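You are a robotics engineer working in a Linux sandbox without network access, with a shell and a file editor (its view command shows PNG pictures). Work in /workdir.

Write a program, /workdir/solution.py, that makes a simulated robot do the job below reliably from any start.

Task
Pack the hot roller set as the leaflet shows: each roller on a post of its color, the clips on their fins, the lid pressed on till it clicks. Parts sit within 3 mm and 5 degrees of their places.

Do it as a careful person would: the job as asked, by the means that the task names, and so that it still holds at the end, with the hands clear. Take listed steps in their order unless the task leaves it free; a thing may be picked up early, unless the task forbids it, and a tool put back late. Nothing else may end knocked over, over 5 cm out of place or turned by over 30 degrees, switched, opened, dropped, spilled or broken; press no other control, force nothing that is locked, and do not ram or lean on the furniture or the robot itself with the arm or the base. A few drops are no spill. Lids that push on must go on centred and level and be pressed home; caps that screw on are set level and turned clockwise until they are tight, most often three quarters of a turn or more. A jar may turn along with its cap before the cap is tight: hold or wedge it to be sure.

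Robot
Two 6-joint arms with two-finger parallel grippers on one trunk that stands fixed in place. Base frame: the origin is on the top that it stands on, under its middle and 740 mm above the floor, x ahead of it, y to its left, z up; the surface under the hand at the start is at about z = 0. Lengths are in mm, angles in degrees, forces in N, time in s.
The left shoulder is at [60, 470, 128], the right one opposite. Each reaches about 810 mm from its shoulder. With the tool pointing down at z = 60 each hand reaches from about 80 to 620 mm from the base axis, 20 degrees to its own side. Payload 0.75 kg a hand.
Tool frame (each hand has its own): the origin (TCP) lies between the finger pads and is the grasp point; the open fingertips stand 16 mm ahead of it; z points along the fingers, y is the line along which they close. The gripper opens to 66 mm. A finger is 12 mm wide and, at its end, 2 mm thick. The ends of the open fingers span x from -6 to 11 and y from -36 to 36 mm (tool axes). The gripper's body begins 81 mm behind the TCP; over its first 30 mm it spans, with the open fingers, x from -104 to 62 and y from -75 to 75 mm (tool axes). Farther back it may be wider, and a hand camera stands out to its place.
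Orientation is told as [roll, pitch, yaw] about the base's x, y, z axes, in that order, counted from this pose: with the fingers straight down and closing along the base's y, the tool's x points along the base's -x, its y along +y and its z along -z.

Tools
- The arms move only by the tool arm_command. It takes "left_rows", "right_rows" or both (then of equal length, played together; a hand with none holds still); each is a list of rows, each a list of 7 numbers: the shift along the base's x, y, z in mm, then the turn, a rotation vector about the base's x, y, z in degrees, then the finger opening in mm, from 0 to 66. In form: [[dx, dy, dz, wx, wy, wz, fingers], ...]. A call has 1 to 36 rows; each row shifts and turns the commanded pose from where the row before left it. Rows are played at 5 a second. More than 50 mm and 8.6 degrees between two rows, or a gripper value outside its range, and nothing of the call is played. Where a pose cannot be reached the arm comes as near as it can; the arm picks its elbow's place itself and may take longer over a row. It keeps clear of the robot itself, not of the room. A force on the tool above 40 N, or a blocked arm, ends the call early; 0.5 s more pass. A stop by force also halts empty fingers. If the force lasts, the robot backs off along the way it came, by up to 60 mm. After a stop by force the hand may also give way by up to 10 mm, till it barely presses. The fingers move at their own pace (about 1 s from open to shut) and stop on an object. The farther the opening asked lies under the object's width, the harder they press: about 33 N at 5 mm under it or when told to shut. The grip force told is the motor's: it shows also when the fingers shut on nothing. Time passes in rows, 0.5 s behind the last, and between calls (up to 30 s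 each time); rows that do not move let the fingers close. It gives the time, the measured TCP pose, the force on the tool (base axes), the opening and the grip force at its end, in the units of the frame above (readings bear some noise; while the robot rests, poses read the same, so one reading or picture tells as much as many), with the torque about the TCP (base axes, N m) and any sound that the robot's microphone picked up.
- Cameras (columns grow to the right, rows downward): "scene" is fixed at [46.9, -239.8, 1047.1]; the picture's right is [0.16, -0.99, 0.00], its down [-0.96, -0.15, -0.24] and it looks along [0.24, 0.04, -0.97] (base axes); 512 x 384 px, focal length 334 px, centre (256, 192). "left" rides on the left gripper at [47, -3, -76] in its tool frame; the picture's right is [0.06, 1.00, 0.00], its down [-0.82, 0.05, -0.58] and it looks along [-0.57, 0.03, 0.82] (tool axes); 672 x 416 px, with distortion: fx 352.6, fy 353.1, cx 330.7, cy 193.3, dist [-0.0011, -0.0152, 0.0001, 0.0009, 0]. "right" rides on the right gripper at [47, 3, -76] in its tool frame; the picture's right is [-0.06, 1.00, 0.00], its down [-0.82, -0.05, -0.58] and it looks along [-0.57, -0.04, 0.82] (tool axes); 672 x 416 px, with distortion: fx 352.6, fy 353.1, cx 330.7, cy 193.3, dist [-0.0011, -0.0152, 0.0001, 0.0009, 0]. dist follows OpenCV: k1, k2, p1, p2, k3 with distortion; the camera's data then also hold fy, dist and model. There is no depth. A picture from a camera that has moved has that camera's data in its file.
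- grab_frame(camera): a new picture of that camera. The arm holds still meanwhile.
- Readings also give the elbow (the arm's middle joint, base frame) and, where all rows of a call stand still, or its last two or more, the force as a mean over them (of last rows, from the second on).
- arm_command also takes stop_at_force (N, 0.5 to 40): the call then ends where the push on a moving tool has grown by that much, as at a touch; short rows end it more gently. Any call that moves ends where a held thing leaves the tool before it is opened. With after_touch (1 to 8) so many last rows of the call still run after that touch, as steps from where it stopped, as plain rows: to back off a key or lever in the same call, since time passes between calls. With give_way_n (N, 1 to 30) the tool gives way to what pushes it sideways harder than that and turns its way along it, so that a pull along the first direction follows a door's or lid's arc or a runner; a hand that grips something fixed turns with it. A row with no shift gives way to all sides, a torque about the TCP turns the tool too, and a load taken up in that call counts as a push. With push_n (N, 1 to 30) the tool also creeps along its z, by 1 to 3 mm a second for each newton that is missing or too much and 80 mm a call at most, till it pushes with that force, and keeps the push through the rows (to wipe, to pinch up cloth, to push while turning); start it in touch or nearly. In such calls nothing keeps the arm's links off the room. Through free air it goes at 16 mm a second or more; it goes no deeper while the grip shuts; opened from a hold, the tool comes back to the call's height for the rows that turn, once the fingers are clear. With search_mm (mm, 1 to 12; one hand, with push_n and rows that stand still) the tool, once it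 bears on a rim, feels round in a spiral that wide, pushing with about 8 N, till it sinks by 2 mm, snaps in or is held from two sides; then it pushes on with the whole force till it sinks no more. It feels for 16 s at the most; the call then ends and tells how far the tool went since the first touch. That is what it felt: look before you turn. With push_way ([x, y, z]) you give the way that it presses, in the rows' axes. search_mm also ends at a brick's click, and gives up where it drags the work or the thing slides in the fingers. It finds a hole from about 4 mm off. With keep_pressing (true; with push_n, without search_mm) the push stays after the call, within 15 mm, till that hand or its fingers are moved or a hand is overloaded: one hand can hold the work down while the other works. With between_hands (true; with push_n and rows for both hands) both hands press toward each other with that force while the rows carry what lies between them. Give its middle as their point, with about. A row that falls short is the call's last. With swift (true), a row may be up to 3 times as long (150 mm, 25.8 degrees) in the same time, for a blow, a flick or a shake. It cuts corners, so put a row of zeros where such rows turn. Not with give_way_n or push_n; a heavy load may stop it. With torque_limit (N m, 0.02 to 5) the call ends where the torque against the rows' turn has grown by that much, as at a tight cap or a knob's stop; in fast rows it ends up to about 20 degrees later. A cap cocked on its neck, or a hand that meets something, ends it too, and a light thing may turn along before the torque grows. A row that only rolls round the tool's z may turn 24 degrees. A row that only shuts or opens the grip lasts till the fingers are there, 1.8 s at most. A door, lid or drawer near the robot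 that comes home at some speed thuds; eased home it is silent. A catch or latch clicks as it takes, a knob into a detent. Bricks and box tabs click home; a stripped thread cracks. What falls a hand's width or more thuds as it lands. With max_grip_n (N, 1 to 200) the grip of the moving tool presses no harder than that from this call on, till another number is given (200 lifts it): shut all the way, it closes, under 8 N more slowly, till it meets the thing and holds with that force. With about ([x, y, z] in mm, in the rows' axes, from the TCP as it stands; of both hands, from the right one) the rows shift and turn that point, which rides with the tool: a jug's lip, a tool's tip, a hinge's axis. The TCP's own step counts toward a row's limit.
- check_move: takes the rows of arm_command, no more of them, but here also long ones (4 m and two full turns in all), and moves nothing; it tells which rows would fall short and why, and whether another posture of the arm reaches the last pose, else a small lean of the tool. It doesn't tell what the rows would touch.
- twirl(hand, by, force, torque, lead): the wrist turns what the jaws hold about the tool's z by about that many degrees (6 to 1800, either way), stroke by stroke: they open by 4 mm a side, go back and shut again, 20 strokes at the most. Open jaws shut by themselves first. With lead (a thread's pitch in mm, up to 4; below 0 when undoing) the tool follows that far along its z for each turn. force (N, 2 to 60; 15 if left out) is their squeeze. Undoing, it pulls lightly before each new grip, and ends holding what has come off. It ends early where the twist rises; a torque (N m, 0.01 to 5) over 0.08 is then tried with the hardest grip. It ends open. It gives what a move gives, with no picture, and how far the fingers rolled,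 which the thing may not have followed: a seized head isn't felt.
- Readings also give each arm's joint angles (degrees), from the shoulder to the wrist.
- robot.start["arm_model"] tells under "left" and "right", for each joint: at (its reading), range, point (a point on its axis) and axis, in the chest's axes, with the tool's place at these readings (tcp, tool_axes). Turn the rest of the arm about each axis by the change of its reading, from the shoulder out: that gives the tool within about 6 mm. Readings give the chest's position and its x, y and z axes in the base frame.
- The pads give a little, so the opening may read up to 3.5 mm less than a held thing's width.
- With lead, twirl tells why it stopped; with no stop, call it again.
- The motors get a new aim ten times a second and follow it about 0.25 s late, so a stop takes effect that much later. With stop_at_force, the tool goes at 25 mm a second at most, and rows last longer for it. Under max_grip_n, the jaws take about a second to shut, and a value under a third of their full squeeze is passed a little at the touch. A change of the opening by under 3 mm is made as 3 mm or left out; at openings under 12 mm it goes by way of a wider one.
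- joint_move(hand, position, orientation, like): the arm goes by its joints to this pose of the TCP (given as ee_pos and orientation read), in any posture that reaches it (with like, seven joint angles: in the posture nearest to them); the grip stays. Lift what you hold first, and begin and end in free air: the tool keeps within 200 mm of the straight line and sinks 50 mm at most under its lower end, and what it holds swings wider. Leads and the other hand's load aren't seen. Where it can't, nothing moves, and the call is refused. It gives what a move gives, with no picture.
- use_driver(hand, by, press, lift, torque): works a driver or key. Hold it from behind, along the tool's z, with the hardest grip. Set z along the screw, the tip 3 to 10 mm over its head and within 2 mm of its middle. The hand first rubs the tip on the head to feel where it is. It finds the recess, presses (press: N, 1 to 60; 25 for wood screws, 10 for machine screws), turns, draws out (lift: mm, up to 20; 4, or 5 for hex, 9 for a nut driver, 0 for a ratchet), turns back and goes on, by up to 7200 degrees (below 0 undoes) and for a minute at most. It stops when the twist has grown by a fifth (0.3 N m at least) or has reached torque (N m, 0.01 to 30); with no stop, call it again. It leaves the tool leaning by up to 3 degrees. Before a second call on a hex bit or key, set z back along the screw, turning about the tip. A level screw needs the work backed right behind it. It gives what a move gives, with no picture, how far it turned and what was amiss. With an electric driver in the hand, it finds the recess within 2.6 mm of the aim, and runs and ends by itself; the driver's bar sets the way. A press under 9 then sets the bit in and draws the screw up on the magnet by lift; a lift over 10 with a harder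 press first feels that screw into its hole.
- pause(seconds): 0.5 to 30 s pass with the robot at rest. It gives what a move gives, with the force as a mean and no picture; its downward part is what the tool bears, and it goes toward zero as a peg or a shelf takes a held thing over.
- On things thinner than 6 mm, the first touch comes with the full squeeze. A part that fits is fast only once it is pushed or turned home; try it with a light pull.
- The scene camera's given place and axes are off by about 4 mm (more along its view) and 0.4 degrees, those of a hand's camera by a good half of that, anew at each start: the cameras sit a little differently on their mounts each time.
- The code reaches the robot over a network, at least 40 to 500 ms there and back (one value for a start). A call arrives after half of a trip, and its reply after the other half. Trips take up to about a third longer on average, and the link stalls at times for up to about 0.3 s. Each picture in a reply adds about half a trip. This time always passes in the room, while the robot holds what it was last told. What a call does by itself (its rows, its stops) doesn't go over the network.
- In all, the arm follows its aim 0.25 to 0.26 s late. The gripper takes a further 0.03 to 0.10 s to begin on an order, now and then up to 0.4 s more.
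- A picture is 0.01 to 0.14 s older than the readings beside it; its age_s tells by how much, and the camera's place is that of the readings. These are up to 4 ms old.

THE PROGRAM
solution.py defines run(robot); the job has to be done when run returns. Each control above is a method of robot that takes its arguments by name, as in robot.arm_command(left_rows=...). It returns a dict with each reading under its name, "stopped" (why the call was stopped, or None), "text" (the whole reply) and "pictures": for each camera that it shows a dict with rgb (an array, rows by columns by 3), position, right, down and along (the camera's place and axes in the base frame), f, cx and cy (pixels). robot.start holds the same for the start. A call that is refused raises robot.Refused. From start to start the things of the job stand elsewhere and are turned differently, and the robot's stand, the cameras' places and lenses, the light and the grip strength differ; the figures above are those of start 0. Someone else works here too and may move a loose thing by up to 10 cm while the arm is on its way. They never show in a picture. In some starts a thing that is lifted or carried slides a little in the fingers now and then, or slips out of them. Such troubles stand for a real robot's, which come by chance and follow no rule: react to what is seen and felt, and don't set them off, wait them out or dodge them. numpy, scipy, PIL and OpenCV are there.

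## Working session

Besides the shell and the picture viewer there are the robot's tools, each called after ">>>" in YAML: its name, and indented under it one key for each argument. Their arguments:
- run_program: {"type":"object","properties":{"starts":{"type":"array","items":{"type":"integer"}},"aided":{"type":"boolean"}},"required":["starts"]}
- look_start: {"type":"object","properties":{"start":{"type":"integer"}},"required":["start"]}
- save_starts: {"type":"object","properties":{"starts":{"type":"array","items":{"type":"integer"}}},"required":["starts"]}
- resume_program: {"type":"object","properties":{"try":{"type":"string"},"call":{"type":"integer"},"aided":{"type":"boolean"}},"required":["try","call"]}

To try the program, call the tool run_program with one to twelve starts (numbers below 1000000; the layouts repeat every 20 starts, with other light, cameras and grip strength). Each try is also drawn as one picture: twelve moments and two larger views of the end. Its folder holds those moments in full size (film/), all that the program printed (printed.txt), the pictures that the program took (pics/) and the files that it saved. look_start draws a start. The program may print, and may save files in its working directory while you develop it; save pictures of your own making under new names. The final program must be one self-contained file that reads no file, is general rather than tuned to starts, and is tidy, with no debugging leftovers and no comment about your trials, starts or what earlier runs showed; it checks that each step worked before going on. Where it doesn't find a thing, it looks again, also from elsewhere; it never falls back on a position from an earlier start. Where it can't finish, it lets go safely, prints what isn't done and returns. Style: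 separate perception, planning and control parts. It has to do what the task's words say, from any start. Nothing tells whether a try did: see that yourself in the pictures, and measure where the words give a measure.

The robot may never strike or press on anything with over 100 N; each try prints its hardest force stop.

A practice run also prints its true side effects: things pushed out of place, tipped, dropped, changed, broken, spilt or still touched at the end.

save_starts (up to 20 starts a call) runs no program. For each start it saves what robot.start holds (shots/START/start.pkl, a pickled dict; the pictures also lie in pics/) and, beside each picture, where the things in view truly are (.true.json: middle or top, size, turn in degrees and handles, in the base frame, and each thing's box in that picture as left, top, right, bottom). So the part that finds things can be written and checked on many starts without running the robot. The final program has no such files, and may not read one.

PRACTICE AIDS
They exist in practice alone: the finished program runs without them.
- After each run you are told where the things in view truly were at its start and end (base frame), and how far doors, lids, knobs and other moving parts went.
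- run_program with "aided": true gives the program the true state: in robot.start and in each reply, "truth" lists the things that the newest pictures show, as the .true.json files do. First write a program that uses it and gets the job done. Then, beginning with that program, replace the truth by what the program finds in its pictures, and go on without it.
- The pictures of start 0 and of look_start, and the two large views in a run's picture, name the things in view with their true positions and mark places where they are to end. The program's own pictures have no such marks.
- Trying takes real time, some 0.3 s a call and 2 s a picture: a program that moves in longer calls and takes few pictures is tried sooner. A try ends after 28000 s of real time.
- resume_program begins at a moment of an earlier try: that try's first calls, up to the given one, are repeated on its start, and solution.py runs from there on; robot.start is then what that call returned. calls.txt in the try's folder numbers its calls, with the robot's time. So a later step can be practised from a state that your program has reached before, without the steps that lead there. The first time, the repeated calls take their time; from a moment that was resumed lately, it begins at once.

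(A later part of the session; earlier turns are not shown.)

```bash
cd /workdir && cat src/30_perception.py
```

```text
# ==================================================================================================
# Perception
# ==================================================================================================

PALETTE = {"teal": (40, 135, 120), "purple": (105, 62, 140), "pink": (205, 95, 125),
           "orange": (160, 80, 25), "white": (215, 205, 195), "dark": (55, 52, 50),
           "steel": (160, 150, 140), "lilac": (135, 112, 108), "clear": (160, 135, 115), "ground": (185, 160, 125)}
LOOKS = list(PALETTE)
NEUTRAL = (225, 205, 182)             # the tint that all colours fade to in sheen and shade
HUES = {"teal": (155, 19, 0.19), "purple": (62, 22, 0.16), "pink": (0, 24, 0.24), "orange": (-60, 16, 0.48)}
WOOD_HUE, WOOD_REDNESS = -63, 0.28    # wood has nearly the colour of the clips, but stays under both of these


def contrast(inside, outside):
    """The mix of red, green and blue that falls from one look to the other, and little at a shadow."""
    first, second = np.array(PALETTE[inside], float), np.array(PALETTE[outside], float)
    pair = {inside, outside}
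    if inside == outside or pair in ({"steel", "white"}, {"steel", "ground"}):
        return np.zeros(3)
    if inside == "clear":
        return unit([0.25, 0.75, -0.8])
    if "dark" in pair or pair == {"lilac", "white"}:
        return unit(first - second)
    if inside in HUES and outside not in HUES:
        return unit(first - unit(second) * (first @ unit(second)))
    if outside in HUES and inside not in HUES:
        return unit(unit(first) * (second @ unit(first)) - second)
    return unit(unit(first) - unit(second))


CONTRASTS = np.array([[contrast(inside, outside) for outside in LOOKS] for inside in LOOKS])


class View:
    """A picture, the pose of its camera, and which of its pixels the robot hides."""

    def __init__(self, picture, balance=(1, 1, 1)):
        balanced = np.minimum(picture["rgb"] * np.array(balance), 255 * min(balance))      # glare stays white
        self.rgb = cv2.GaussianBlur(balanced.astype(np.float32), (0, 0), 0.8)
        self.size, self.glare = np.array(self.rgb.shape[1::-1]), picture["rgb"].max(2) > 235
        self.matrix = np.array([[picture["f"], 0, picture["cx"]],
                                [0, picture.get("fy", picture["f"]), picture["cy"]], [0, 0, 1]])
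        self.distortion = np.array(picture.get("dist", np.zeros(5)), float)
        axes = np.column_stack([picture["right"], picture["down"], picture["along"]])
        self.camera = pose(Rotation.from_matrix(axes).as_matrix(), picture["position"])
        self.hidden = np.zeros(self.rgb.shape[:2], bool)
        self.tints = self.measure_tints()
        self.colours = {name: tint > 1 for name, tint in self.tints.items()}

    def measure_tints(self):
        """For each colour, how strongly each pixel has it; from 1 on there is no doubt."""
        logs = np.log(self.rgb / np.array(NEUTRAL, np.float32) + 0.03)
        red, blue = logs[..., 0] - logs[..., 1], logs[..., 2] - (logs[..., 0] + logs[..., 1]) / 2
        hue, strength = np.degrees(np.arctan2(blue, red)), np.hypot(red, blue)
        lit = self.rgb.max(2) > 22
        tints = {name: (lit & (abs(wrap(hue - middle)) < spread)) * strength / enough
                 for name, (middle, spread, enough) in HUES.items()}
        tints["orange"] *= (hue > WOOD_HUE) | (red > WOOD_REDNESS)
        return tints

    def unmasked(self):
        view = copy(self)
        view.hidden = np.zeros_like(self.hidden)
        return view

    @property
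    def place(self):
        return self.camera[:3, 3]

    def ahead(self, points):
        return (points - self.place) @ self.camera[:3, 2]

    def project(self, points):
        seen = (np.asarray(points, float) - self.place) @ self.camera[:3, :3]
        depth = np.maximum(seen[..., 2], 1.0)
        x, y = np.clip(seen[..., 0] / depth, -20, 20), np.clip(seen[..., 1] / depth, -20, 20)
        k1, k2, p1, p2, k3 = self.distortion
        square = np.minimum(x * x + y * y, 2.0)
        gain = 1 + square * (k1 + square * (k2 + square * k3))
        bent = np.stack([x * gain + 2 * p1 * x * y + p2 * (square + 2 * x * x),
                         y * gain + 2 * p2 * x * y + p1 * (square + 2 * y * y)], -1)
        return bent * np.diag(self.matrix)[:2] + self.matrix[:2, 2]

    def rays(self, pixels):
        flat = cv2.undistortPoints(np.array(pixels, float).reshape(-1, 1, 2), self.matrix, self.distortion)
        rays = np.column_stack([flat.reshape(-1, 2), np.ones(len(flat))]) @ self.camera[:3, :3].T
        return rays / np.linalg.norm(rays, axis=1, keepdims=True)

    def at_height(self, pixels, height):
        rays = self.rays(pixels)
        return self.place + rays * ((height - self.place[2]) / np.minimum(rays[:, 2], -1e-3))[:, None]

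    def shows(self, pixels, border=4):
        """Which of these pixels lie in the picture and are not hidden by the robot."""
        inside = ((pixels > border) & (pixels < self.size - 1 - border)).all(-1)
        columns, rows = np.moveaxis(np.clip(pixels, 0, self.size - 1).astype(int), -1, 0)
        return inside & ~self.hidden[rows, columns]

    def sample(self, image, pixels):
        pixels = pixels.astype(np.float32)
        return cv2.remap(image.astype(np.float32, copy=False), pixels[..., 0], pixels[..., 1], cv2.INTER_LINEAR)


def trace(view, pixels, things):
    """The solid that each pixel shows (None for the ground), and how far away it is."""
    rays = view.rays(pixels)
    nearest, met = np.full(len(rays), np.inf), np.full(len(rays), None)
    for thing in things:
        origin, local = apply(inverse(thing.pose), view.place), rays @ thing.pose[:3, :3]
        for solid in thing.shape.solids:
            depth = solid.depths(origin, local)
            nearer = depth < nearest
            nearest[nearer], met[nearer] = depth[nearer], solid
    return met, nearest


def outline(view, thing, spacing=3.0):
    """Points along the outlines of the thing's solids, their outward normals, and their solids."""
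    points, normals, solids = [np.zeros((0, 3))], [np.zeros((0, 2))], []
    for solid in thing.shape.solids:
        corners = apply(thing.pose, solid.points)
        if view.ahead(corners).max() < 15:
            continue
        pixels = view.project(corners)
        first = cv2.convexHull(pixels.astype(np.float32), returnPoints=False).ravel()
        second = np.roll(first, -1)
        sides = pixels[second] - pixels[first]
        lengths = np.linalg.norm(sides, axis=1) + 1e-9
        ends = np.r_[0, np.cumsum(lengths)]
        along = np.arange(spacing / 2, ends[-1], max(spacing, ends[-1] / 600))
        side = np.searchsorted(ends, along) - 1
        share = ((along - ends[side]) / lengths[side])[:, None]
        depths = view.ahead(corners)[:, None]
        near, far = (1 - share) / depths[first[side]], share / depths[second[side]]
        valid = (np.minimum(depths[first[side]], depths[second[side]]) > 15).ravel()
        points.append(((near * corners[first[side]] + far * corners[second[side]]) / (near + far))[valid])
        normals.append((sides[side, ::-1] * [1, -1] / lengths[side, None])[valid])
        solids += [solid] * int(valid.sum())
    return np.vstack(points), np.vstack(normals), np.array(solids, object)


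def find_edges(view, things, others, reach):
    """Seek the things' outlines in the picture, up to reach pixels from where they should be.

    Gives the outline points that ought to show, their normals, and how far out each edge was
    found (nan where there is none).
    """
    points, normals, solids = (np.concatenate(part) for part in zip(*(outline(view, t) for t in things)))
    pixels = view.project(points)
    keep = view.shows(pixels)
    points, normals, solids, pixels = points[keep], normals[keep], solids[keep], pixels[keep]
    if not keep.any():
        return points, normals, np.zeros(0)
    inner, inner_depth = trace(view, pixels - 0.7 * normals, things + others)
    outer, outer_depth = trace(view, pixels + 1.5 * normals, things + others)
    depth = np.linalg.norm(points - view.place, axis=1)
    mix = CONTRASTS[[LOOKS.index(solid.look) for solid in solids],
                    [LOOKS.index(solid.look if solid else "ground") for solid in outer]]
    keep = (inner == solids) & (inner_depth > depth - 40) & (outer_depth > depth - 6) & mix.any(1)
    points, normals, pixels, mix = points[keep], normals[keep], pixels[keep], mix[keep]
    if not keep.any():
        return points, normals, np.zeros(0)
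    steps = np.arange(-reach - 1, reach + 1.01, 0.5)
    profile = np.einsum("nsc,nc->ns", view.sample(view.rgb, pixels[:, None] + steps[:, None] * normals[:, None]), mix)
    fall, steps = profile[:, :-2] - profile[:, 2:], steps[1:-1]
    best = (fall * np.exp(-0.5 * (steps / reach) ** 2))[:, 1:-1].argmax(1) + 1
    before, peak, after = (fall[np.arange(len(best)), best + k] for k in (-1, 0, 1))
    offsets = steps[best] + np.clip(0.25 * (before - after) / np.minimum(before - 2 * peak + after, -1e-6), -0.5, 0.5)
    found = (peak > 0.5 + 0.01 * abs(profile).max(1)) & (best > 1) & (best < len(steps) - 2)
    return points, normals, np.where(found, offsets, np.nan)


@dataclass
class Fit:
    motion: np.ndarray          # takes the things from where they were thought to be to where they are
    edges: int                  # how many outline points lie on an edge
    expected: int               # how many ought to
    information: np.ndarray     # of a small turn about the first thing's middle, and a shift

    @property
    def share(self):
        return self.edges / max(self.expected, 1)


def fit_outlines(views, things, others, spread, axes=np.eye(3), reaches=(8, 6, 4, 3, 2, 2)):
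    """Move the things, as one body, till their outlines lie on the pictures' edges.

    spread tells how far they may be turned about and shifted along the axes.
    """
    pivot, step = things[0].middle, np.zeros(6)
    both = np.kron(np.eye(2), axes)
    prior = both @ np.diag(1 / np.array(spread, float) ** 2) @ both.T
    for reach in reaches:
        moved = [Thing(thing.shape, nudged(thing.pose, step, pivot)) for thing in things]
        slopes, offsets = [], []
        for view in views:
            points, normals, found = find_edges(view, moved, others, reach)
            pixels, centre = view.project(points), moved[0].middle
            slopes.append(np.column_stack(
                [((view.project(apply(nudged(np.eye(4), small, centre), points)) - pixels) * normals).sum(1) / 0.01
                 for small in 0.01 * np.eye(6)]))
            offsets.append(found)
        slopes, offsets = np.vstack(slopes), np.concatenate(offsets)
        expected, slopes, offsets = len(offsets), slopes[~np.isnan(offsets)], offsets[~np.isnan(offsets)]
        change, scale = np.zeros(6), max(reach / 4, 0.6)
        for width in (2 * scale, scale, scale):
            weights = 0.5 / (1 + ((offsets - slopes @ change) / width) ** 2) / max(scale, 1)
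            information = slopes.T @ (slopes * weights[:, None])
            change = np.linalg.solve(information + prior, slopes.T @ (weights * offsets) - prior @ step)
        step = step + change
    edges = int((abs(offsets - slopes @ change) < 1.2).sum())
    return Fit(nudged(np.eye(4), step, pivot), edges, expected, information)


def search_case(view):
    """The case's pose by its pattern of coloured discs, and how much of the pattern was seen."""
    cell, half = 2.5, 44
    xs, ys = np.arange(40, 640, cell), np.arange(-450, 450, cell)
    deck = BOARD_TOP + DECK_HEIGHT
    pixels = view.project(np.stack([*np.meshgrid(xs, ys, indexing="ij"), np.full((len(xs), len(ys)), deck)], -1))
    maps = np.dstack([view.sample(view.colours[colour] & ~view.hidden, pixels) for colour in POST_ROWS])
    best = (0.0, None)
    for yaw in range(0, 360, 4):
        pattern = np.zeros((2 * half + 1, 2 * half + 1, 3), np.float32)
        cv2.circle(pattern, (half, half), half, (-0.5, -0.5, -0.5), -1)
        for k, (colour, x) in enumerate(POST_ROWS.items()):
            radius = (ROLLER_RADIUS[colour] + 1.7) / cell
            for y in POST_COLUMNS:
                row, column, _ = about_z(yaw) @ [x, y - POST_COLUMNS[1], 0] / cell + half
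                cv2.circle(pattern, (round(column), round(row)), round(radius),
                           tuple(np.where(np.arange(3) == k, (16 / cell / radius) ** 2, -0.5)), -1)
        _, score, _, (column, row) = cv2.minMaxLoc(cv2.matchTemplate(maps, pattern, cv2.TM_CCORR))
        if score > best[0]:
            middle = pose(about_z(yaw), [xs[row + half], ys[column + half], deck])
            best = (score, middle @ pose(place=[0, -POST_COLUMNS[1], 0]))
    return best[1], best[0] / (9 * np.pi * (16 / cell) ** 2)


def white_balance(view, case):
    """The gains that give the case's deck its proper white, judged where it does not glare."""
    deck = ~grown(~paint(view, [case], "white") | view.hidden, 4) & ~grown(view.glare, 1)
    gains = np.array(PALETTE["white"]) / np.median(view.rgb[deck], axis=0) if deck.sum() > 200 else np.ones(3)
    return gains / gains.mean()


def search_lid(view, in_bounds):
    """The poses that the lid may have, by dark bars like its handle; the likeliest first."""
    cell, half = 2.5, 24
    xs, ys = np.arange(20, 660, cell), np.arange(-500, 720, cell)
    level = BOARD_TOP + LID_HEIGHT - 8
    pixels = view.project(np.stack([*np.meshgrid(xs, ys, indexing="ij"), np.full((len(xs), len(ys)), level)], -1))
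    shown = view.shows(pixels)
    light = np.log(view.sample(view.rgb.mean(2), pixels) + 10)
    dark = np.where(shown, np.clip(np.median(light[shown]) - light, 0, 0.8), 0.3).astype(np.float32)
    scores, yaws = [], np.arange(0, 180, 6)
    for yaw in yaws:
        bar, rim = (cv2.fillConvexPoly(np.zeros((2 * half + 1, 2 * half + 1), np.float32), np.round(
            (rectangle(*size) @ about_z(yaw)[:2, :2].T / cell + half)[:, ::-1]).astype(np.int32), 1)
            for size in ((14, 68), (50, 108)))
        scores.append(cv2.matchTemplate(dark, bar / bar.sum() - (rim - bar) / (rim - bar).sum(), cv2.TM_CCORR))
    best, which, poses = np.max(scores, 0), np.argmax(scores, 0), []
    for _ in range(4):
        _, score, _, (column, row) = cv2.minMaxLoc(best)
        place = np.array([xs[row + half], ys[column + half], BOARD_TOP])
        if score > 0.2 and in_bounds(place):
            poses.append(pose(about_z(yaws[which[row, column]]), place))
        cv2.circle(best, (column, row), half, 0, -1)
    return poses


def align_colours(view, things, reach=45):
    """The small turn of the things about the camera that lays their colours best on the picture's."""
    score = np.zeros((2 * reach + 1, 2 * reach + 1), np.float32)
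    for colour in HUES:
        painted = paint(view, things, colour)
        if painted.any():
            seen = np.where(view.hidden, 0.3, view.colours[colour]).astype(np.float32)
            score += cv2.matchTemplate(np.pad(seen, reach, constant_values=0.3), painted.astype(np.float32),
                                       cv2.TM_CCORR)
    shift = np.array(cv2.minMaxLoc(cv2.GaussianBlur(score, (0, 0), 2))[3]) - reach
    pixel = np.clip(view.project(things[0].middle), 0, view.size)
    rotation = turn_onto(*view.rays([pixel, pixel + shift]))
    return pose(rotation, view.place - rotation @ view.place)


def paint(view, things, look=None):
    """The pixels that show the things, or only those of their solids that have this look."""
    canvas = np.zeros(view.hidden.shape, np.uint8)
    for thing in sorted(things, key=lambda thing: (thing.shape is not CASE, -length(thing.middle - view.place))):
        level = apply(inverse(thing.pose), view.place)[2]
        for solid in sorted(thing.shape.solids, key=lambda solid: -abs(solid.points[:, 2] - level).min()):
            corners = apply(thing.pose, solid.points)
            if view.ahead(corners).max() > 15:
                hull = cv2.convexHull(np.round(view.project(corners) * 8).astype(np.int32))
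                cv2.fillConvexPoly(canvas, hull, int(look in (None, solid.look)), shift=3)
    return canvas > 0


def grown(mask, by):
    return cv2.dilate(mask.astype(np.uint8), np.ones((2 * by + 1, 2 * by + 1), np.uint8)) > 0


def evidence(view, colour, known):
    """For each pixel: up to 1 where it has the colour, -1 where it has none, 0 where it cannot tell."""
    votes = np.interp(view.tints[colour], (0.35, 0.55, 1), (-1, 0.1, 1)).astype(np.float32)
    votes[(votes < -0.3) & np.any([view.glare, *view.colours.values()], axis=0)] = -0.3
    in_front = [thing for thing in known if thing.shape is not CASE]
    votes[view.hidden | grown(paint(view, known, colour), 4) | paint(view, in_front, "white")] = 0
    return votes


def support(views, votes, thing):
    """The votes for the thing, the pixels that could vote, and about how many it covers in all."""
    total = np.zeros(3)
    for view, own in zip(views, votes):
        painted, corners = paint(view, [thing], thing.shape.colour), thing.corners
        if painted.any():
            pixels = view.project(corners).astype(np.float32)
            inside = max(paint(view, [thing]).sum(), 1) / cv2.contourArea(cv2.convexHull(pixels))
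            total += own[painted].sum(), np.count_nonzero(own[painted]), painted.sum() / min(inside / 0.8, 1)
    return total


def lay_on_blob(view, votes, thing, reach):
    """The thing moved along the ground, by up to reach pixels, to where it gets most votes."""
    painted = paint(view, [thing], thing.shape.colour).astype(np.uint8)
    left, top, width, height = cv2.boundingRect(painted)
    if not width:
        return thing
    around = np.pad(votes, reach)[top:top + height + 2 * reach, left:left + width + 2 * reach]
    score = cv2.matchTemplate(around, painted[top:top + height, left:left + width].astype(np.float32), cv2.TM_CCORR)
    shift = np.array(cv2.minMaxLoc(cv2.GaussianBlur(score, (0, 0), 1))[3]) - reach
    place = view.at_height([view.project(thing.middle) + shift], thing.middle[2])[0]
    return Thing(thing.shape, shifted(thing.pose, place - thing.middle))


def explain_blob(views, votes, k, pixel, shape, ground):
    """The way of lying that fits best with a blob of the k-th view, and how well it fits (up to 1)."""
    best, view = (-np.inf, 0.0, None), views[k]
    for rest, period in shape.rests:
        for yaw in range(0, period, 15):
            thing, floor = resting(shape, about_z(yaw) @ rest, np.zeros(3)), BOARD_TOP
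            for _ in range(2):
                floor = ground(view.at_height([pixel], floor + thing.middle[2])[0])
            place = view.at_height([pixel], floor + thing.middle[2])[0]
            thing = Thing(shape, shifted(thing.pose, place - thing.middle))
            reach = int(0.7 * shape.radius * view.matrix[0, 0] / length(place - view.place))
            thing = lay_on_blob(view, votes[k], lay_on_blob(view, votes[k], thing, reach), reach // 3)
            score, voters, _ = support(views, votes, thing)
            score -= 0.1 * voters * (thing.tilt / 90) ** 2
            if score > best[0]:
                best = (score, score / max(voters, 1), thing)
        if best[1] > 0.78:
            break
    return best[2], best[1]


def under_cap(view, pixel, shape, ground):
    """The upright roller whose cap shows at this pixel; from straight above, little else of it does."""
    floor = ground(view.at_height([pixel], BOARD_TOP + ROLLER_HEIGHT)[0])
    return Thing(shape, pose(place=view.at_height([pixel], floor + ROLLER_HEIGHT)[0] - ROLLER_HEIGHT * UP))


def settle(views, thing, others, share=0.55):
    """Fit a loose thing's pose to its outlines. Tells whether the views show them."""
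    tilt = 8 if thing.shape is CLIP else 5 if 45 < thing.tilt < 135 else 0.3
    fit = fit_outlines(views, [thing], others, (tilt, tilt, 10, 5, 5, 1.5))
    thing.pose = fit.motion @ thing.pose
    return fit.share > share and fit.edges > 15


def wrong_way_round(views, roller, others):
    """Whether the views show the hole where the roller has its cap, or the cap's disc where it has its foot."""
    colour, votes = roller.shape.colour, 0.0
    for view, (z, way) in product(views, ((0, -1), (ROLLER_HEIGHT, 1))):
        sight = view.place - apply(roller.pose, [0, 0, z])
        facing = way * roller.pose[:3, 2] @ unit(sight)
        rings = view.project(apply(roller.pose, [prism(circle(share * ROLLER_RADIUS[colour]), z)
                                                 for share in np.linspace(0.1, 0.8, 8)]))
        if facing > 0.25 and view.shows(rings).all() and trace(view, rings[-1], others)[1].min() > length(sight) - 20:
            light = view.sample(view.rgb, rings).max(2)
            disc = view.sample(view.colours[colour], rings) * (light > 0.38 * np.median(light[-1]))
            votes += way * facing * (disc.mean() - 0.3)
    return votes < 0


def find_parts(views, shape, known, ground, in_bounds):
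    """The parts of this shape that the views show besides the known things, each with its fit."""
    found, spent = [], [np.zeros_like(view.hidden) for view in views]
    for _ in range(8):
        others = known + [thing for thing, _ in found]
        votes = [evidence(view, shape.colour, others) for view in views]
        blobs = []
        for k, view in enumerate(views):
            free = cv2.morphologyEx(((votes[k] > 0.8) & ~spent[k]).astype(np.uint8), cv2.MORPH_OPEN, np.ones((3, 3)))
            count, labels, stats, centres = cv2.connectedComponentsWithStats(free)
            for label in range(1, count):
                place = view.at_height([centres[label]], 35)[0]
                distance = length(place - view.place)
                area = stats[label, 4] * (distance / view.matrix[0, 0]) ** 2
                if 70 < area < 9000 and stats[label, 4] > 25 and distance < 620 and in_bounds(place):
                    blobs.append((stats[label, 4], k, centres[label], labels, label))
        if not blobs:
            break
        _, k, pixel, labels, label = max(blobs, key=lambda blob: blob[0])
        thing, quality = explain_blob(views, votes, k, pixel, shape, ground)
        _, voters, whole = support(views, votes, thing)
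        if quality > 0 and voters > 0.35 * whole and settle(views, thing, others, max(0.75 - 0.5 * quality, 0.55)):
            found.append((thing, quality))
        elif shape is not CLIP and settle(views, thing := under_cap(views[k], pixel, shape, ground), others, 0.75):
            found.append((thing, 0))
        else:
            spent[k] |= labels == label
    return found


def slid(held, fingers, angle, ahead=0.0, along=0.0):
    """The held thing turned and shifted between the pads."""
    axes, pivot = fingers.pose[:3, :3], apply(fingers.pose, PAD)
    return Thing(held.shape, nudged(held.pose, np.r_[axes @ [0, angle, 0], axes @ [ahead, 0, along]], pivot))


def slide_to_colour(view, held, fingers, known):
    """The turn and shift between the pads with which the held thing best covers its colour."""
    votes = evidence(view, held.shape.colour, known)

    @lru_cache(maxsize=None)
    def score(slide):
        return votes[paint(view, [slid(held, fingers, *slide)], held.shape.colour)].sum() - 2 * length(slide) ** 2

    best = (0, 0, 0)
    for step in (6, 6, 6, 6, 3, 3, 3, 1.5, 1.5, 1.5):
        best = max(product(*((x, x - step, x + step) for x in best)), key=score)
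    return best


def fit_held(view, held, fingers, known):
    """The pose of the held thing as the hand's camera shows it, and the share of its outline that was found."""
    view, axes = view.unmasked(), fingers.pose[:3, :3]

    def fitted(start, others, spread=(0.5, 3, 1, 3, 1, 3)):
        fit = fit_outlines([view], [start], others + [fingers], spread, axes, (10, 8, 6, 4, 3, 2))
        return Thing(start.shape, fit.motion @ start.pose), fit

    if held.shape is LID:
        slides = product(range(-20, 21, 4), (-6, 0, 6), (-3, 0, 3, 6))
        tries = (fitted(slid(Thing(HELD_LID, held.pose), fingers, *slide), []) for slide in slides)
        thing, fit = fitted(max(tries, key=lambda each: each[1].edges)[0], [])
    else:
        stayed = fitted(held, known, (0.3, 0.2, 0.5, 1, 1, 1))
        moved = fitted(slid(held, fingers, *slide_to_colour(view, held, fingers, known)), known)
        rise = np.clip((moved[0].middle - stayed[0].middle)[2], 0, 5)       # things seldom slide upward
        thing, fit = moved if moved[1].edges > (1.12 + 0.1 * rise) * stayed[1].edges else stayed
    return thing.pose, fit.share


class Calibration:
    """Turns an arm's readings into its true pose: joint offsets, sag, and how the camera sits."""

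    SPREAD = np.array([2.0] * 6 + [0.5] * 2 + [0.25] * 3 + [1.7] * 3)

    def __init__(self, kinematics):
        self.kinematics, self.values = kinematics, np.zeros(len(self.SPREAD))

    def offsets(self, joints, values):
        upper, fore = np.sin(np.radians([joints[1], joints[1] + joints[2]]))
        return values[:6] + [0, values[6] * (upper + 0.45 * fore), values[7] * fore, 0, 0, 0]

    def true_pose(self, read):
        joints = self.kinematics.joints(read)
        return self.kinematics.forward(joints + self.offsets(joints, self.values))

    def read_pose(self, true):
        joints = self.kinematics.joints(true)
        return self.kinematics.forward(joints - self.offsets(joints - self.values[:6], self.values))

    def camera(self, joints, mount, values=None):
        values = self.values if values is None else values
        tool = self.kinematics.forward(joints + self.offsets(joints, values))
        return tool @ mount @ pose(turn(values[8:11]), values[11:])


@dataclass
class Sighting:
    """The case as one hand's camera saw it."""
    calibration: Calibration
    joints: np.ndarray
    mount: np.ndarray
    case: np.ndarray            # in the camera's frame
    weight: np.ndarray          # turns an error of that pose into standard deviations


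def sighting(calibration, joints, mount, view, case, fit):
    both = np.kron(np.eye(2), view.camera[:3, :3])
    covariance = np.linalg.inv(both.T @ fit.information @ both + 1e-4 * np.eye(6))
    covariance += np.diag([0.1, 0.1, 0.07, 0.25, 0.25, 0.4]) ** 2
    return Sighting(calibration, joints, mount, inverse(view.camera) @ case,
                    np.linalg.cholesky(np.linalg.inv(covariance)).T)


def calibrate(sightings, case):
    """Set the arms' calibrations so that all sightings agree. Gives the case's pose and each misfit."""
    arms = list({id(seen.calibration): seen.calibration for seen in sightings}.values())
    count = len(Calibration.SPREAD)

    def placed(x):
        return pose(about_z(x[0]), x[1:4])

    def errors(x):
        rows = []
        for seen in sightings:
            values = x[4 + count * arms.index(seen.calibration):][:count]
            local = inverse(seen.calibration.camera(seen.joints, seen.mount, values)) @ placed(x)
            shift = apply(local, CASE.middle) - apply(seen.case, CASE.middle)
            rows.append(seen.weight @ np.r_[turn_of(local[:3, :3] @ seen.case[:3, :3].T), shift])
        return np.array(rows)

    def residuals(x):
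        misfit = errors(x)
        misfit = misfit / (1 + (misfit ** 2).mean(1, keepdims=True) / 9) ** 0.25
        return np.r_[misfit.ravel(), x[4:] / np.tile(Calibration.SPREAD, len(arms)),
                     (x[3] - BOARD_TOP - DECK_HEIGHT) / 0.5]

    guess = np.concatenate([[heading(case[:3, 0])], case[:3, 3]] + [arm.values for arm in arms])
    x = least_squares(residuals, guess, max_nfev=30).x
    for k, arm in enumerate(arms):
        arm.values = x[4 + count * k:][:count]
    return placed(x), np.sqrt((errors(x) ** 2).mean(1))
```

```bash
cd /workdir && cat src/35_scene.py src/40_planning.py
```

```text
class Scene:
    """What is known of the things on the bench."""

    def __init__(self, shoulders, case):
        self.case, self.bench = Thing(CASE, case), Thing(BENCH, pose(place=[*case[:2, 3], 0]))
        self.bases = [Thing(ARM_BASE, pose(place=[*shoulder[:2], 0])) for shoulder in shoulders]
        self.loose, self.filled = [], []

    def seated(self, slot):
        return Thing(slot.shape, self.case.pose @ pose(place=slot.place))

    def packed(self, but=None):
        """The case and what is in it."""
        return [self.case] + [self.seated(slot) for slot in self.filled if slot is not but]

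    def things(self, but=None):
        return [thing for thing in self.packed() + self.loose + self.bases if thing is not but]

    def loose_of(self, shape):
        return [thing for thing in self.loose if thing.shape is shape]

    def over_case(self, place):
        return CASE.solids[1].distances(apply(inverse(self.case.pose), [place]) * [1, 1, 0] - UP)[0] < 0

    def ground(self, place):
        """The height of what lies under this place."""
        if self.over_case(place):
            return self.case.pose[2, 3]
        return BOARD_TOP * (abs(place - self.bench.pose[:3, 3])[:2] < np.array(BOARD_SIZE) / 2).all()

    def in_bounds(self, place):
        x, y, _ = place - self.bench.pose[:3, 3]
        return -380 < x < (185 if abs(y) < 280 else 240) and -560 < y < 410

    def spots(self, xs, ys):
        places = [self.bench.pose[:3, 3] + [x, y, 0] for x in xs for y in ys]
        return [place + self.ground(place) * UP for place in places]

    def shared_spots(self):
        """Places in front of the case that both hands reach."""
        return self.spots((-130, -195), np.arange(-100, 101, 25) - self.bench.pose[1, 3])

    def spare_spots(self):
        return self.spots((-110, -50, 10, 70), range(-330, -150, 40))

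    def lid_spots(self):
        return self.spots((-50, 0, 40), (265, 285, -285))

    def update(self, views):
        """Note the loose parts that the views show, and forget those that are gone."""
        for shape in PARTS:
            old = self.loose_of(shape)
            rest = [thing for thing in self.loose if thing.shape is not shape]
            found = find_parts(views, shape, self.packed() + rest, self.ground, self.in_bounds)
            new = [thing for thing, _ in sorted(found, key=lambda each: -each[1])]
            votes = [evidence(view, shape.colour, self.packed() + rest + new) for view in views]
            for thing in old:
                score, voters, whole = support(views, votes, thing)
                replaced = any(length(thing.middle - other.middle) < 25 for other in new)
                if not replaced and not (voters > 0.4 * whole and score < -0.4 * voters):
                    new.append(thing)
            self.loose = rest + new

    def update_lid(self, views):
        """Note where the lid stands, or forget it if the views do not show it."""
        old = self.loose_of(LID)
        self.loose = [thing for thing in self.loose if thing.shape is not LID]
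        for guess in [lid.pose for lid in old] + search_lid(views[0], self.in_bounds):
            fit = fit_outlines(views, [Thing(LID, guess)], self.packed(), (0.3, 0.3, 6, 10, 10, 0.5),
                               reaches=(14, 10, 8, 6, 4, 3, 2))
            if fit.share > 0.6 and fit.edges > 130:
                self.loose.append(Thing(LID, fit.motion @ guess))
                break

    def refine(self, thing, views):
        """Put a loose thing's pose right by these views. If they do not bear it out, forget it and say so."""
        others = self.things(but=thing)
        if not settle(views, thing, others):
            self.loose.remove(thing)
            return False
        if thing.shape in ROLLERS.values() and wrong_way_round(views, thing, others):
            thing.pose = thing.pose @ pose(about_x(180), ROLLER_HEIGHT * UP)
        return True

    def confirm(self, thing, view):
        """Whether a close view has the loose thing still in its place; its pose is put right by it."""
        fit = fit_outlines([view], [thing], self.things(but=thing), (0.3, 0.3, 2, 1.5, 1.5, 0.7),
                           reaches=(12, 8, 6, 4, 3, 2))
        thing.pose = fit.motion @ thing.pose
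        return fit.share > 0.45 or fit.expected < 25

    def fit_case(self, view, guess, spread):
        moved = [Thing(thing.shape, guess @ inverse(self.case.pose) @ thing.pose) for thing in self.packed(but=LID_SLOT)]
        return fit_outlines([view], moved, [], spread, reaches=(12, 8, 6, 4, 3, 2, 2))

    def locate_case(self, view):
        """Whether the view shows the case; the scene follows a case that has been moved."""
        def guesses():
            yield self.case.pose
            yield align_colours(view, self.packed(but=LID_SLOT)) @ self.case.pose
            yield search_case(view)[0]

        for guess in guesses():
            if guess is not None:
                guess = levelled(guess, BOARD_TOP + DECK_HEIGHT)
                fit = self.fit_case(view, guess, (0.1, 0.1, 1.5, 4, 4, 0.7))
                if fit.share > 0.55 and fit.edges > 130:
                    self.case.pose = fit.motion @ guess
                    return True
        return False

    def confirm_case(self, view):
        """Whether a close view has the case still in its place; its pose is put right by it."""
        fit = self.fit_case(view, self.case.pose, (0.05, 0.05, 0.3, 2, 2, 0.7))
        if fit.share > 0.45 and fit.edges > 40:
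            self.case.pose = fit.motion @ self.case.pose
        return fit.share > 0.45 or fit.expected < 90

    def sits_right(self, slot, view):
        """Whether the view shows the slot's thing home in its place."""
        seat = self.seated(slot)
        fit = fit_outlines([view], [seat], self.packed(but=slot), (0.5, 0.5, 1, 0.7, 0.7, 2), reaches=(5, 4, 3, 2, 2))
        shift = apply(fit.motion, seat.middle) - seat.middle
        return fit.share > 0.65 and fit.edges > 15 and length(shift * [1, 1, 1.5]) < 2.5


# ==================================================================================================
# Planning
# ==================================================================================================

TRAVEL_HEIGHT = 138.0                 # of the lowest point of a hand and its load; clear of all that stands
PLACING_LEAN = 36.0                   # the most that a hand leans while it puts a thing in its place
DETOUR_COST = 6.0                     # of setting a thing down on its way, in the units of an arm's strain


class Obstacles:
    """What a hand has to keep clear of."""

    def __init__(self, things, bench):
        self.cloud, self.bench = np.vstack([apply(thing.pose, thing.shape.skin) for thing in things]), bench
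        self.rooms = {}

    def room(self, tool, opening):
        """How near the hand comes to the things, and how near to the bench."""
        key = (round(opening), *(tool[:3].round(2).ravel() + 0.0))
        if key not in self.rooms:
            hand = hand_shape(round(opening))
            cloud = apply(inverse(tool), self.cloud)
            cloud = cloud[((hand.points.min(0) - 20 < cloud) & (cloud < hand.points.max(0) + 20)).all(1)]
            corners = apply(inverse(self.bench.pose) @ tool, hand.points)
            self.rooms[key] = (min(solid.distances(cloud).min(initial=20) for solid in hand.solids),
                               min(corners[:, 2].min(), *(solid.distances(corners).min() for solid in BENCH.solids)))
        return self.rooms[key]

    def tightness(self, tool, width):
        """The cost of having the hand there, shut on a thing so wide."""
        beside, under = self.room(tool, width)
        return (max(14 - beside, 0) / 5) ** 2 + (max(6 - under, 0) / 3) ** 2 if beside > 3.5 and under > 1.5 else np.inf

    def opening(self, tool, width):
        """How far the fingers may open there."""
        return width + 2 * float(np.clip(self.room(tool, width)[0] / 2, 2.5, 10))


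@dataclass
class Transfer:
    """One pick and place."""
    cost: float
    arm: object
    thing: Thing
    grip: np.ndarray                  # the tool's pose in the thing's frame
    width: float
    goal: np.ndarray
    slot: Slot = None                 # None where the thing is only set down on its way


def leans(tools):
    return np.degrees(np.arccos(np.clip(-tools[..., 2, 2], -1, 1)))


def effort(arm, tools, lowest):
    """The cost of these tool poses, and of lifting from them a thing whose lowest point is so high."""
    above = tools.copy()
    above[..., 2, 3] += TRAVEL_HEIGHT - lowest
    return np.maximum(arm.kinematics.strain(tools), arm.kinematics.strain(above)) + (leans(tools) / 30) ** 2


def grips_on(thing):
    """The tool poses, in the thing's frame, that take it with the jaws about level, and their holds."""
    grips, holds = [], []
    up = thing.pose[2, :3]
    for hold in thing.shape.holds:
        if abs(up @ hold.across) < (0.2 if thing.shape in ROLLERS.values() else 0.5):
            down = unit(hold.across * (up @ hold.across) - up)
            for lean in range(-45, 61, 5):
                axes = np.column_stack([np.cross(hold.across, down), hold.across, down]) @ about_y(-lean)
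                for short in (0, 4, 7):
                    grips.append(pose(axes, hold.point - axes @ (PAD + short * UP)))
                    holds.append(Hold(hold.point, hold.across, hold.width, hold.cost + short / 3))
    return np.array(grips), holds


def plan_transfer(thing, goals, arms, obstacles, most_lean=90.0):
    """The easiest way for one hand to take the thing to one of the goals, or None."""
    grips, holds = grips_on(thing)
    if not holds or not goals:
        return None
    picks, places = thing.pose @ grips, np.array(goals)[:, None] @ grips
    costs = np.array([0.5 * effort(arm, picks, thing.lowest) + [hold.cost for hold in holds]
                      + effort(arm, places, Thing(thing.shape, goals[0]).lowest) for arm in arms])
    costs[:, leans(places) > most_lean] = np.inf
    best, enough = None, len(obstacles.rooms) + 120
    for index in np.argsort(costs, axis=None):
        a, g, k = np.unravel_index(index, costs.shape)
        cost, limit, width = costs[a, g, k], best.cost if best else np.inf, holds[k].width
        if cost >= limit or (best and len(obstacles.rooms) > enough):
            break
        cost += obstacles.tightness(picks[k], width)
        if cost < limit:
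            cost += obstacles.tightness(places[g, k], width)
        if cost < limit:
            best = Transfer(cost, arms[a], thing, grips[k], width, goals[g])
    return best


def plan_placing(arm, goals, obstacles):
    """Which of the goals the held thing is easiest put at, as it sits in the hand; None if none will do."""
    def cost(goal):
        tool = arm.putting(goal)
        strain = effort(arm, tool, Thing(arm.load.shape, goal).lowest)
        if strain == np.inf:
            return strain
        return strain + obstacles.tightness(tool, arm.load_width) + length(turn_of(tool @ inverse(arm.tool))) / 30
    best = min(goals, key=cost, default=None)
    return best if goals and cost(best) < np.inf else None


def slot_goals(case, slot):
    """The poses in which a thing fills the slot."""
    step = 15 if slot.shape in ROLLERS.values() else 180
    return [case.pose @ pose(about_z(yaw), slot.place) for yaw in range(0, 360, step)]


def room_at(spot, shape, others):
    """The gap that a thing of this shape leaves around itself there, however it is turned."""
    return min(np.linalg.norm((apply(other.pose, other.shape.skin) - spot)[:, :2], axis=1).min()
               for other in others) - shape.radius


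def free_spots(thing, spots, others, count):
    """The spots nearest to the thing that have most room around them."""
    def crowding(spot):
        room = room_at(spot, thing.shape, others)
        return np.inf if room < 8 else max(55 - room, 0) + 0.05 * length(spot - thing.middle)
    ranked = sorted((crowding(spot), k) for k, spot in enumerate(spots))
    return [spots[k] for cost, k in ranked[:count] if cost < np.inf]


def resting_goals(shape, spots, rests):
    return [resting(shape, about_z(yaw) @ rest, spot).pose for spot in spots for rest in rests for yaw in range(0, 360, 30)]


def plan_step(thing, slot, scene, arms):
    """The next transfer that brings the thing nearer to its slot, or None.

    If no hand can well take it straight there, it is stood upright where both hands reach it; if
    that cannot be done either, it is first laid where and how it can be stood up.
    """
    others = scene.things(but=thing)
    obstacles = Obstacles(others, scene.bench)
    upright, *lying = [rest for rest, _ in thing.shape.rests[:-1]] or [np.eye(3)]

    def detour(start, goals, penalty):
        transfer = plan_transfer(start, goals, arms, obstacles)
        if transfer:
            transfer.cost += penalty
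        return transfer

    direct = plan_transfer(thing, slot_goals(scene.case, slot), arms, obstacles, PLACING_LEAN)
    if direct:
        direct.slot = slot
    shared = scene.shared_spots()
    waiting = thing.tilt < 30 and min(length((spot - thing.middle)[:2]) for spot in shared) < 25
    if (direct and direct.cost < DETOUR_COST) or waiting or thing.shape is LID:
        return direct
    shared, spare = free_spots(thing, shared, others, 3), free_spots(thing, scene.spare_spots(), others, 5)
    if thing.tilt < 30:
        return cheapest(direct, detour(thing, resting_goals(thing.shape, shared, [upright]), DETOUR_COST))
    standing = resting_goals(thing.shape, shared + spare, [upright])
    stand_up = detour(thing, standing, DETOUR_COST)
    if stand_up:
        return stand_up
    handy = [goal for goal in resting_goals(thing.shape, spare[:1], lying) if detour(Thing(thing.shape, goal), standing, 0)]
    return detour(thing, handy, 3 * DETOUR_COST)


def cheapest(*transfers):
    return min(filter(None, transfers), key=lambda transfer: transfer.cost, default=None)


def lowest_point(tool, load=None):
    lowest = apply(tool, hand_shape(FULL_OPENING).points)[:, 2].min()
    return min(lowest, Thing(load.shape, tool @ load.pose).lowest) if load else lowest


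def lifted(tool, load=None, height=TRAVEL_HEIGHT):
    return raised(tool, max(height - lowest_point(tool, load), 0))


def centred(held, grip):
    """The pose that a thing takes in the tool's frame once the jaws have squared and centred it."""
    point = apply(grip, PAD)
    squared = pose(turn_onto(held[:3, :3] @ grip[:3, 1], [0, 1, 0]) @ held[:3, :3])
    return shifted(squared, apply(held, point) * [1, 0, 1] - apply(squared, point))


def plan_view(arm, point, distance, obstacles, swing=0, lean=10):
    """A tool pose whose camera looks at the point from about so far, or None.

    swing is the wished angle between the line of sight and the line from the shoulder.
    """
    radial = heading(point - arm.kinematics.shoulder)
    choices = [(s, l) for s in range(-90, 91, 15) for l in range(-30, 56, 5)]
    axes = [tool_axes(radial + s, l) for s, l in choices]
    tools = np.array([lifted(pose(each, point - each @ (CAMERA + distance * SIGHT))) for each in axes])
    costs = 0.5 * arm.kinematics.strain(tools) + [((s - swing) / 20) ** 2 + ((l - lean) / 10) ** 2 for s, l in choices]
    for k in np.argsort(costs):
        if costs[k] < np.inf and min(obstacles.room(tools[k], FULL_OPENING)) > 15:
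            return tools[k]
    return None


def plan_angle(arm, thing):
    """The swing and lean of a first look at the thing; a lying roller is looked at along its axis, to see an end."""
    if thing.shape in ROLLERS.values() and 45 < thing.tilt < 135:
        return wrap(2 * (heading(thing.pose[:3, 2]) - heading(thing.middle - arm.kinematics.shoulder))) / 2, 25
    return 0, 5


def plan_close_view(axes, point, obstacles):
    """The nearest pose with these axes from which the hand's camera sees the point, well clear of everything."""
    for distance in range(170, 320, 10):
        tool = pose(axes, point - axes @ (CAMERA + distance * CLOSE_SIGHT))
        if min(obstacles.room(raised(tool, -15), FULL_OPENING)) > 12:
            break
    return tool


def plan_hover(arm, goal, point):
    """A tool pose on the load's way to its goal, high up, from where the camera sees the point past the load."""
    hover = raised(lifted(arm.putting(goal), arm.load), 10)
    sight, camera = hover[:3, :3] @ CLOSE_SIGHT, apply(hover, CAMERA)
    aim = camera + sight * (point[2] - camera[2]) / min(sight[2], -0.6)
    return arm.kinematics.drawn_in(shifted(hover, (point - aim) * [1, 1, 0]))


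def plan_path(kinematics, start, goal, load):
    """Poses that lead up from the start, across at a safe height, and down to the goal."""
    first, last = (kinematics.drawn_in(lifted(end, load)) for end in (start, goal))
    ends = kinematics.joints(np.array([first, last]))
    hump = min(length(last[:3, 3] - first[:3, 3]) / 12, 25)
    across = [lifted(kinematics.forward(ends[0] + share * (ends[1] - ends[0])), load,
                     TRAVEL_HEIGHT + hump * np.sin(np.pi * share)) for share in np.linspace(0, 1, 21)[1:-1]]
    return [first, *map(kinematics.drawn_in, across), last, goal]


def pace(path, shift, spin):
    """Poses along the path, at most so many mm and degrees apart, starting and ending gently."""
    legs = [max(length(b[:3, 3] - a[:3, 3]) / shift, length(turn_of(b[:3, :3] @ a[:3, :3].T)) / spin, 1e-6)
            for a, b in zip(path, path[1:])]
    ends, count = np.r_[0, np.cumsum(legs)], 1
    while True:
        steps = np.minimum(1, 0.4 * np.minimum(np.arange(count) + 1, 0.8 * (count - np.arange(count))))
        if steps.sum() >= ends[-1]:
            break
        count += 1
    marks = np.interp(np.cumsum(steps) * ends[-1] / steps.sum(), ends, np.arange(len(path)))
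    return [between(path[k], path[k + 1], mark - k) for mark in marks for k in [min(int(mark), len(path) - 2)]]
```

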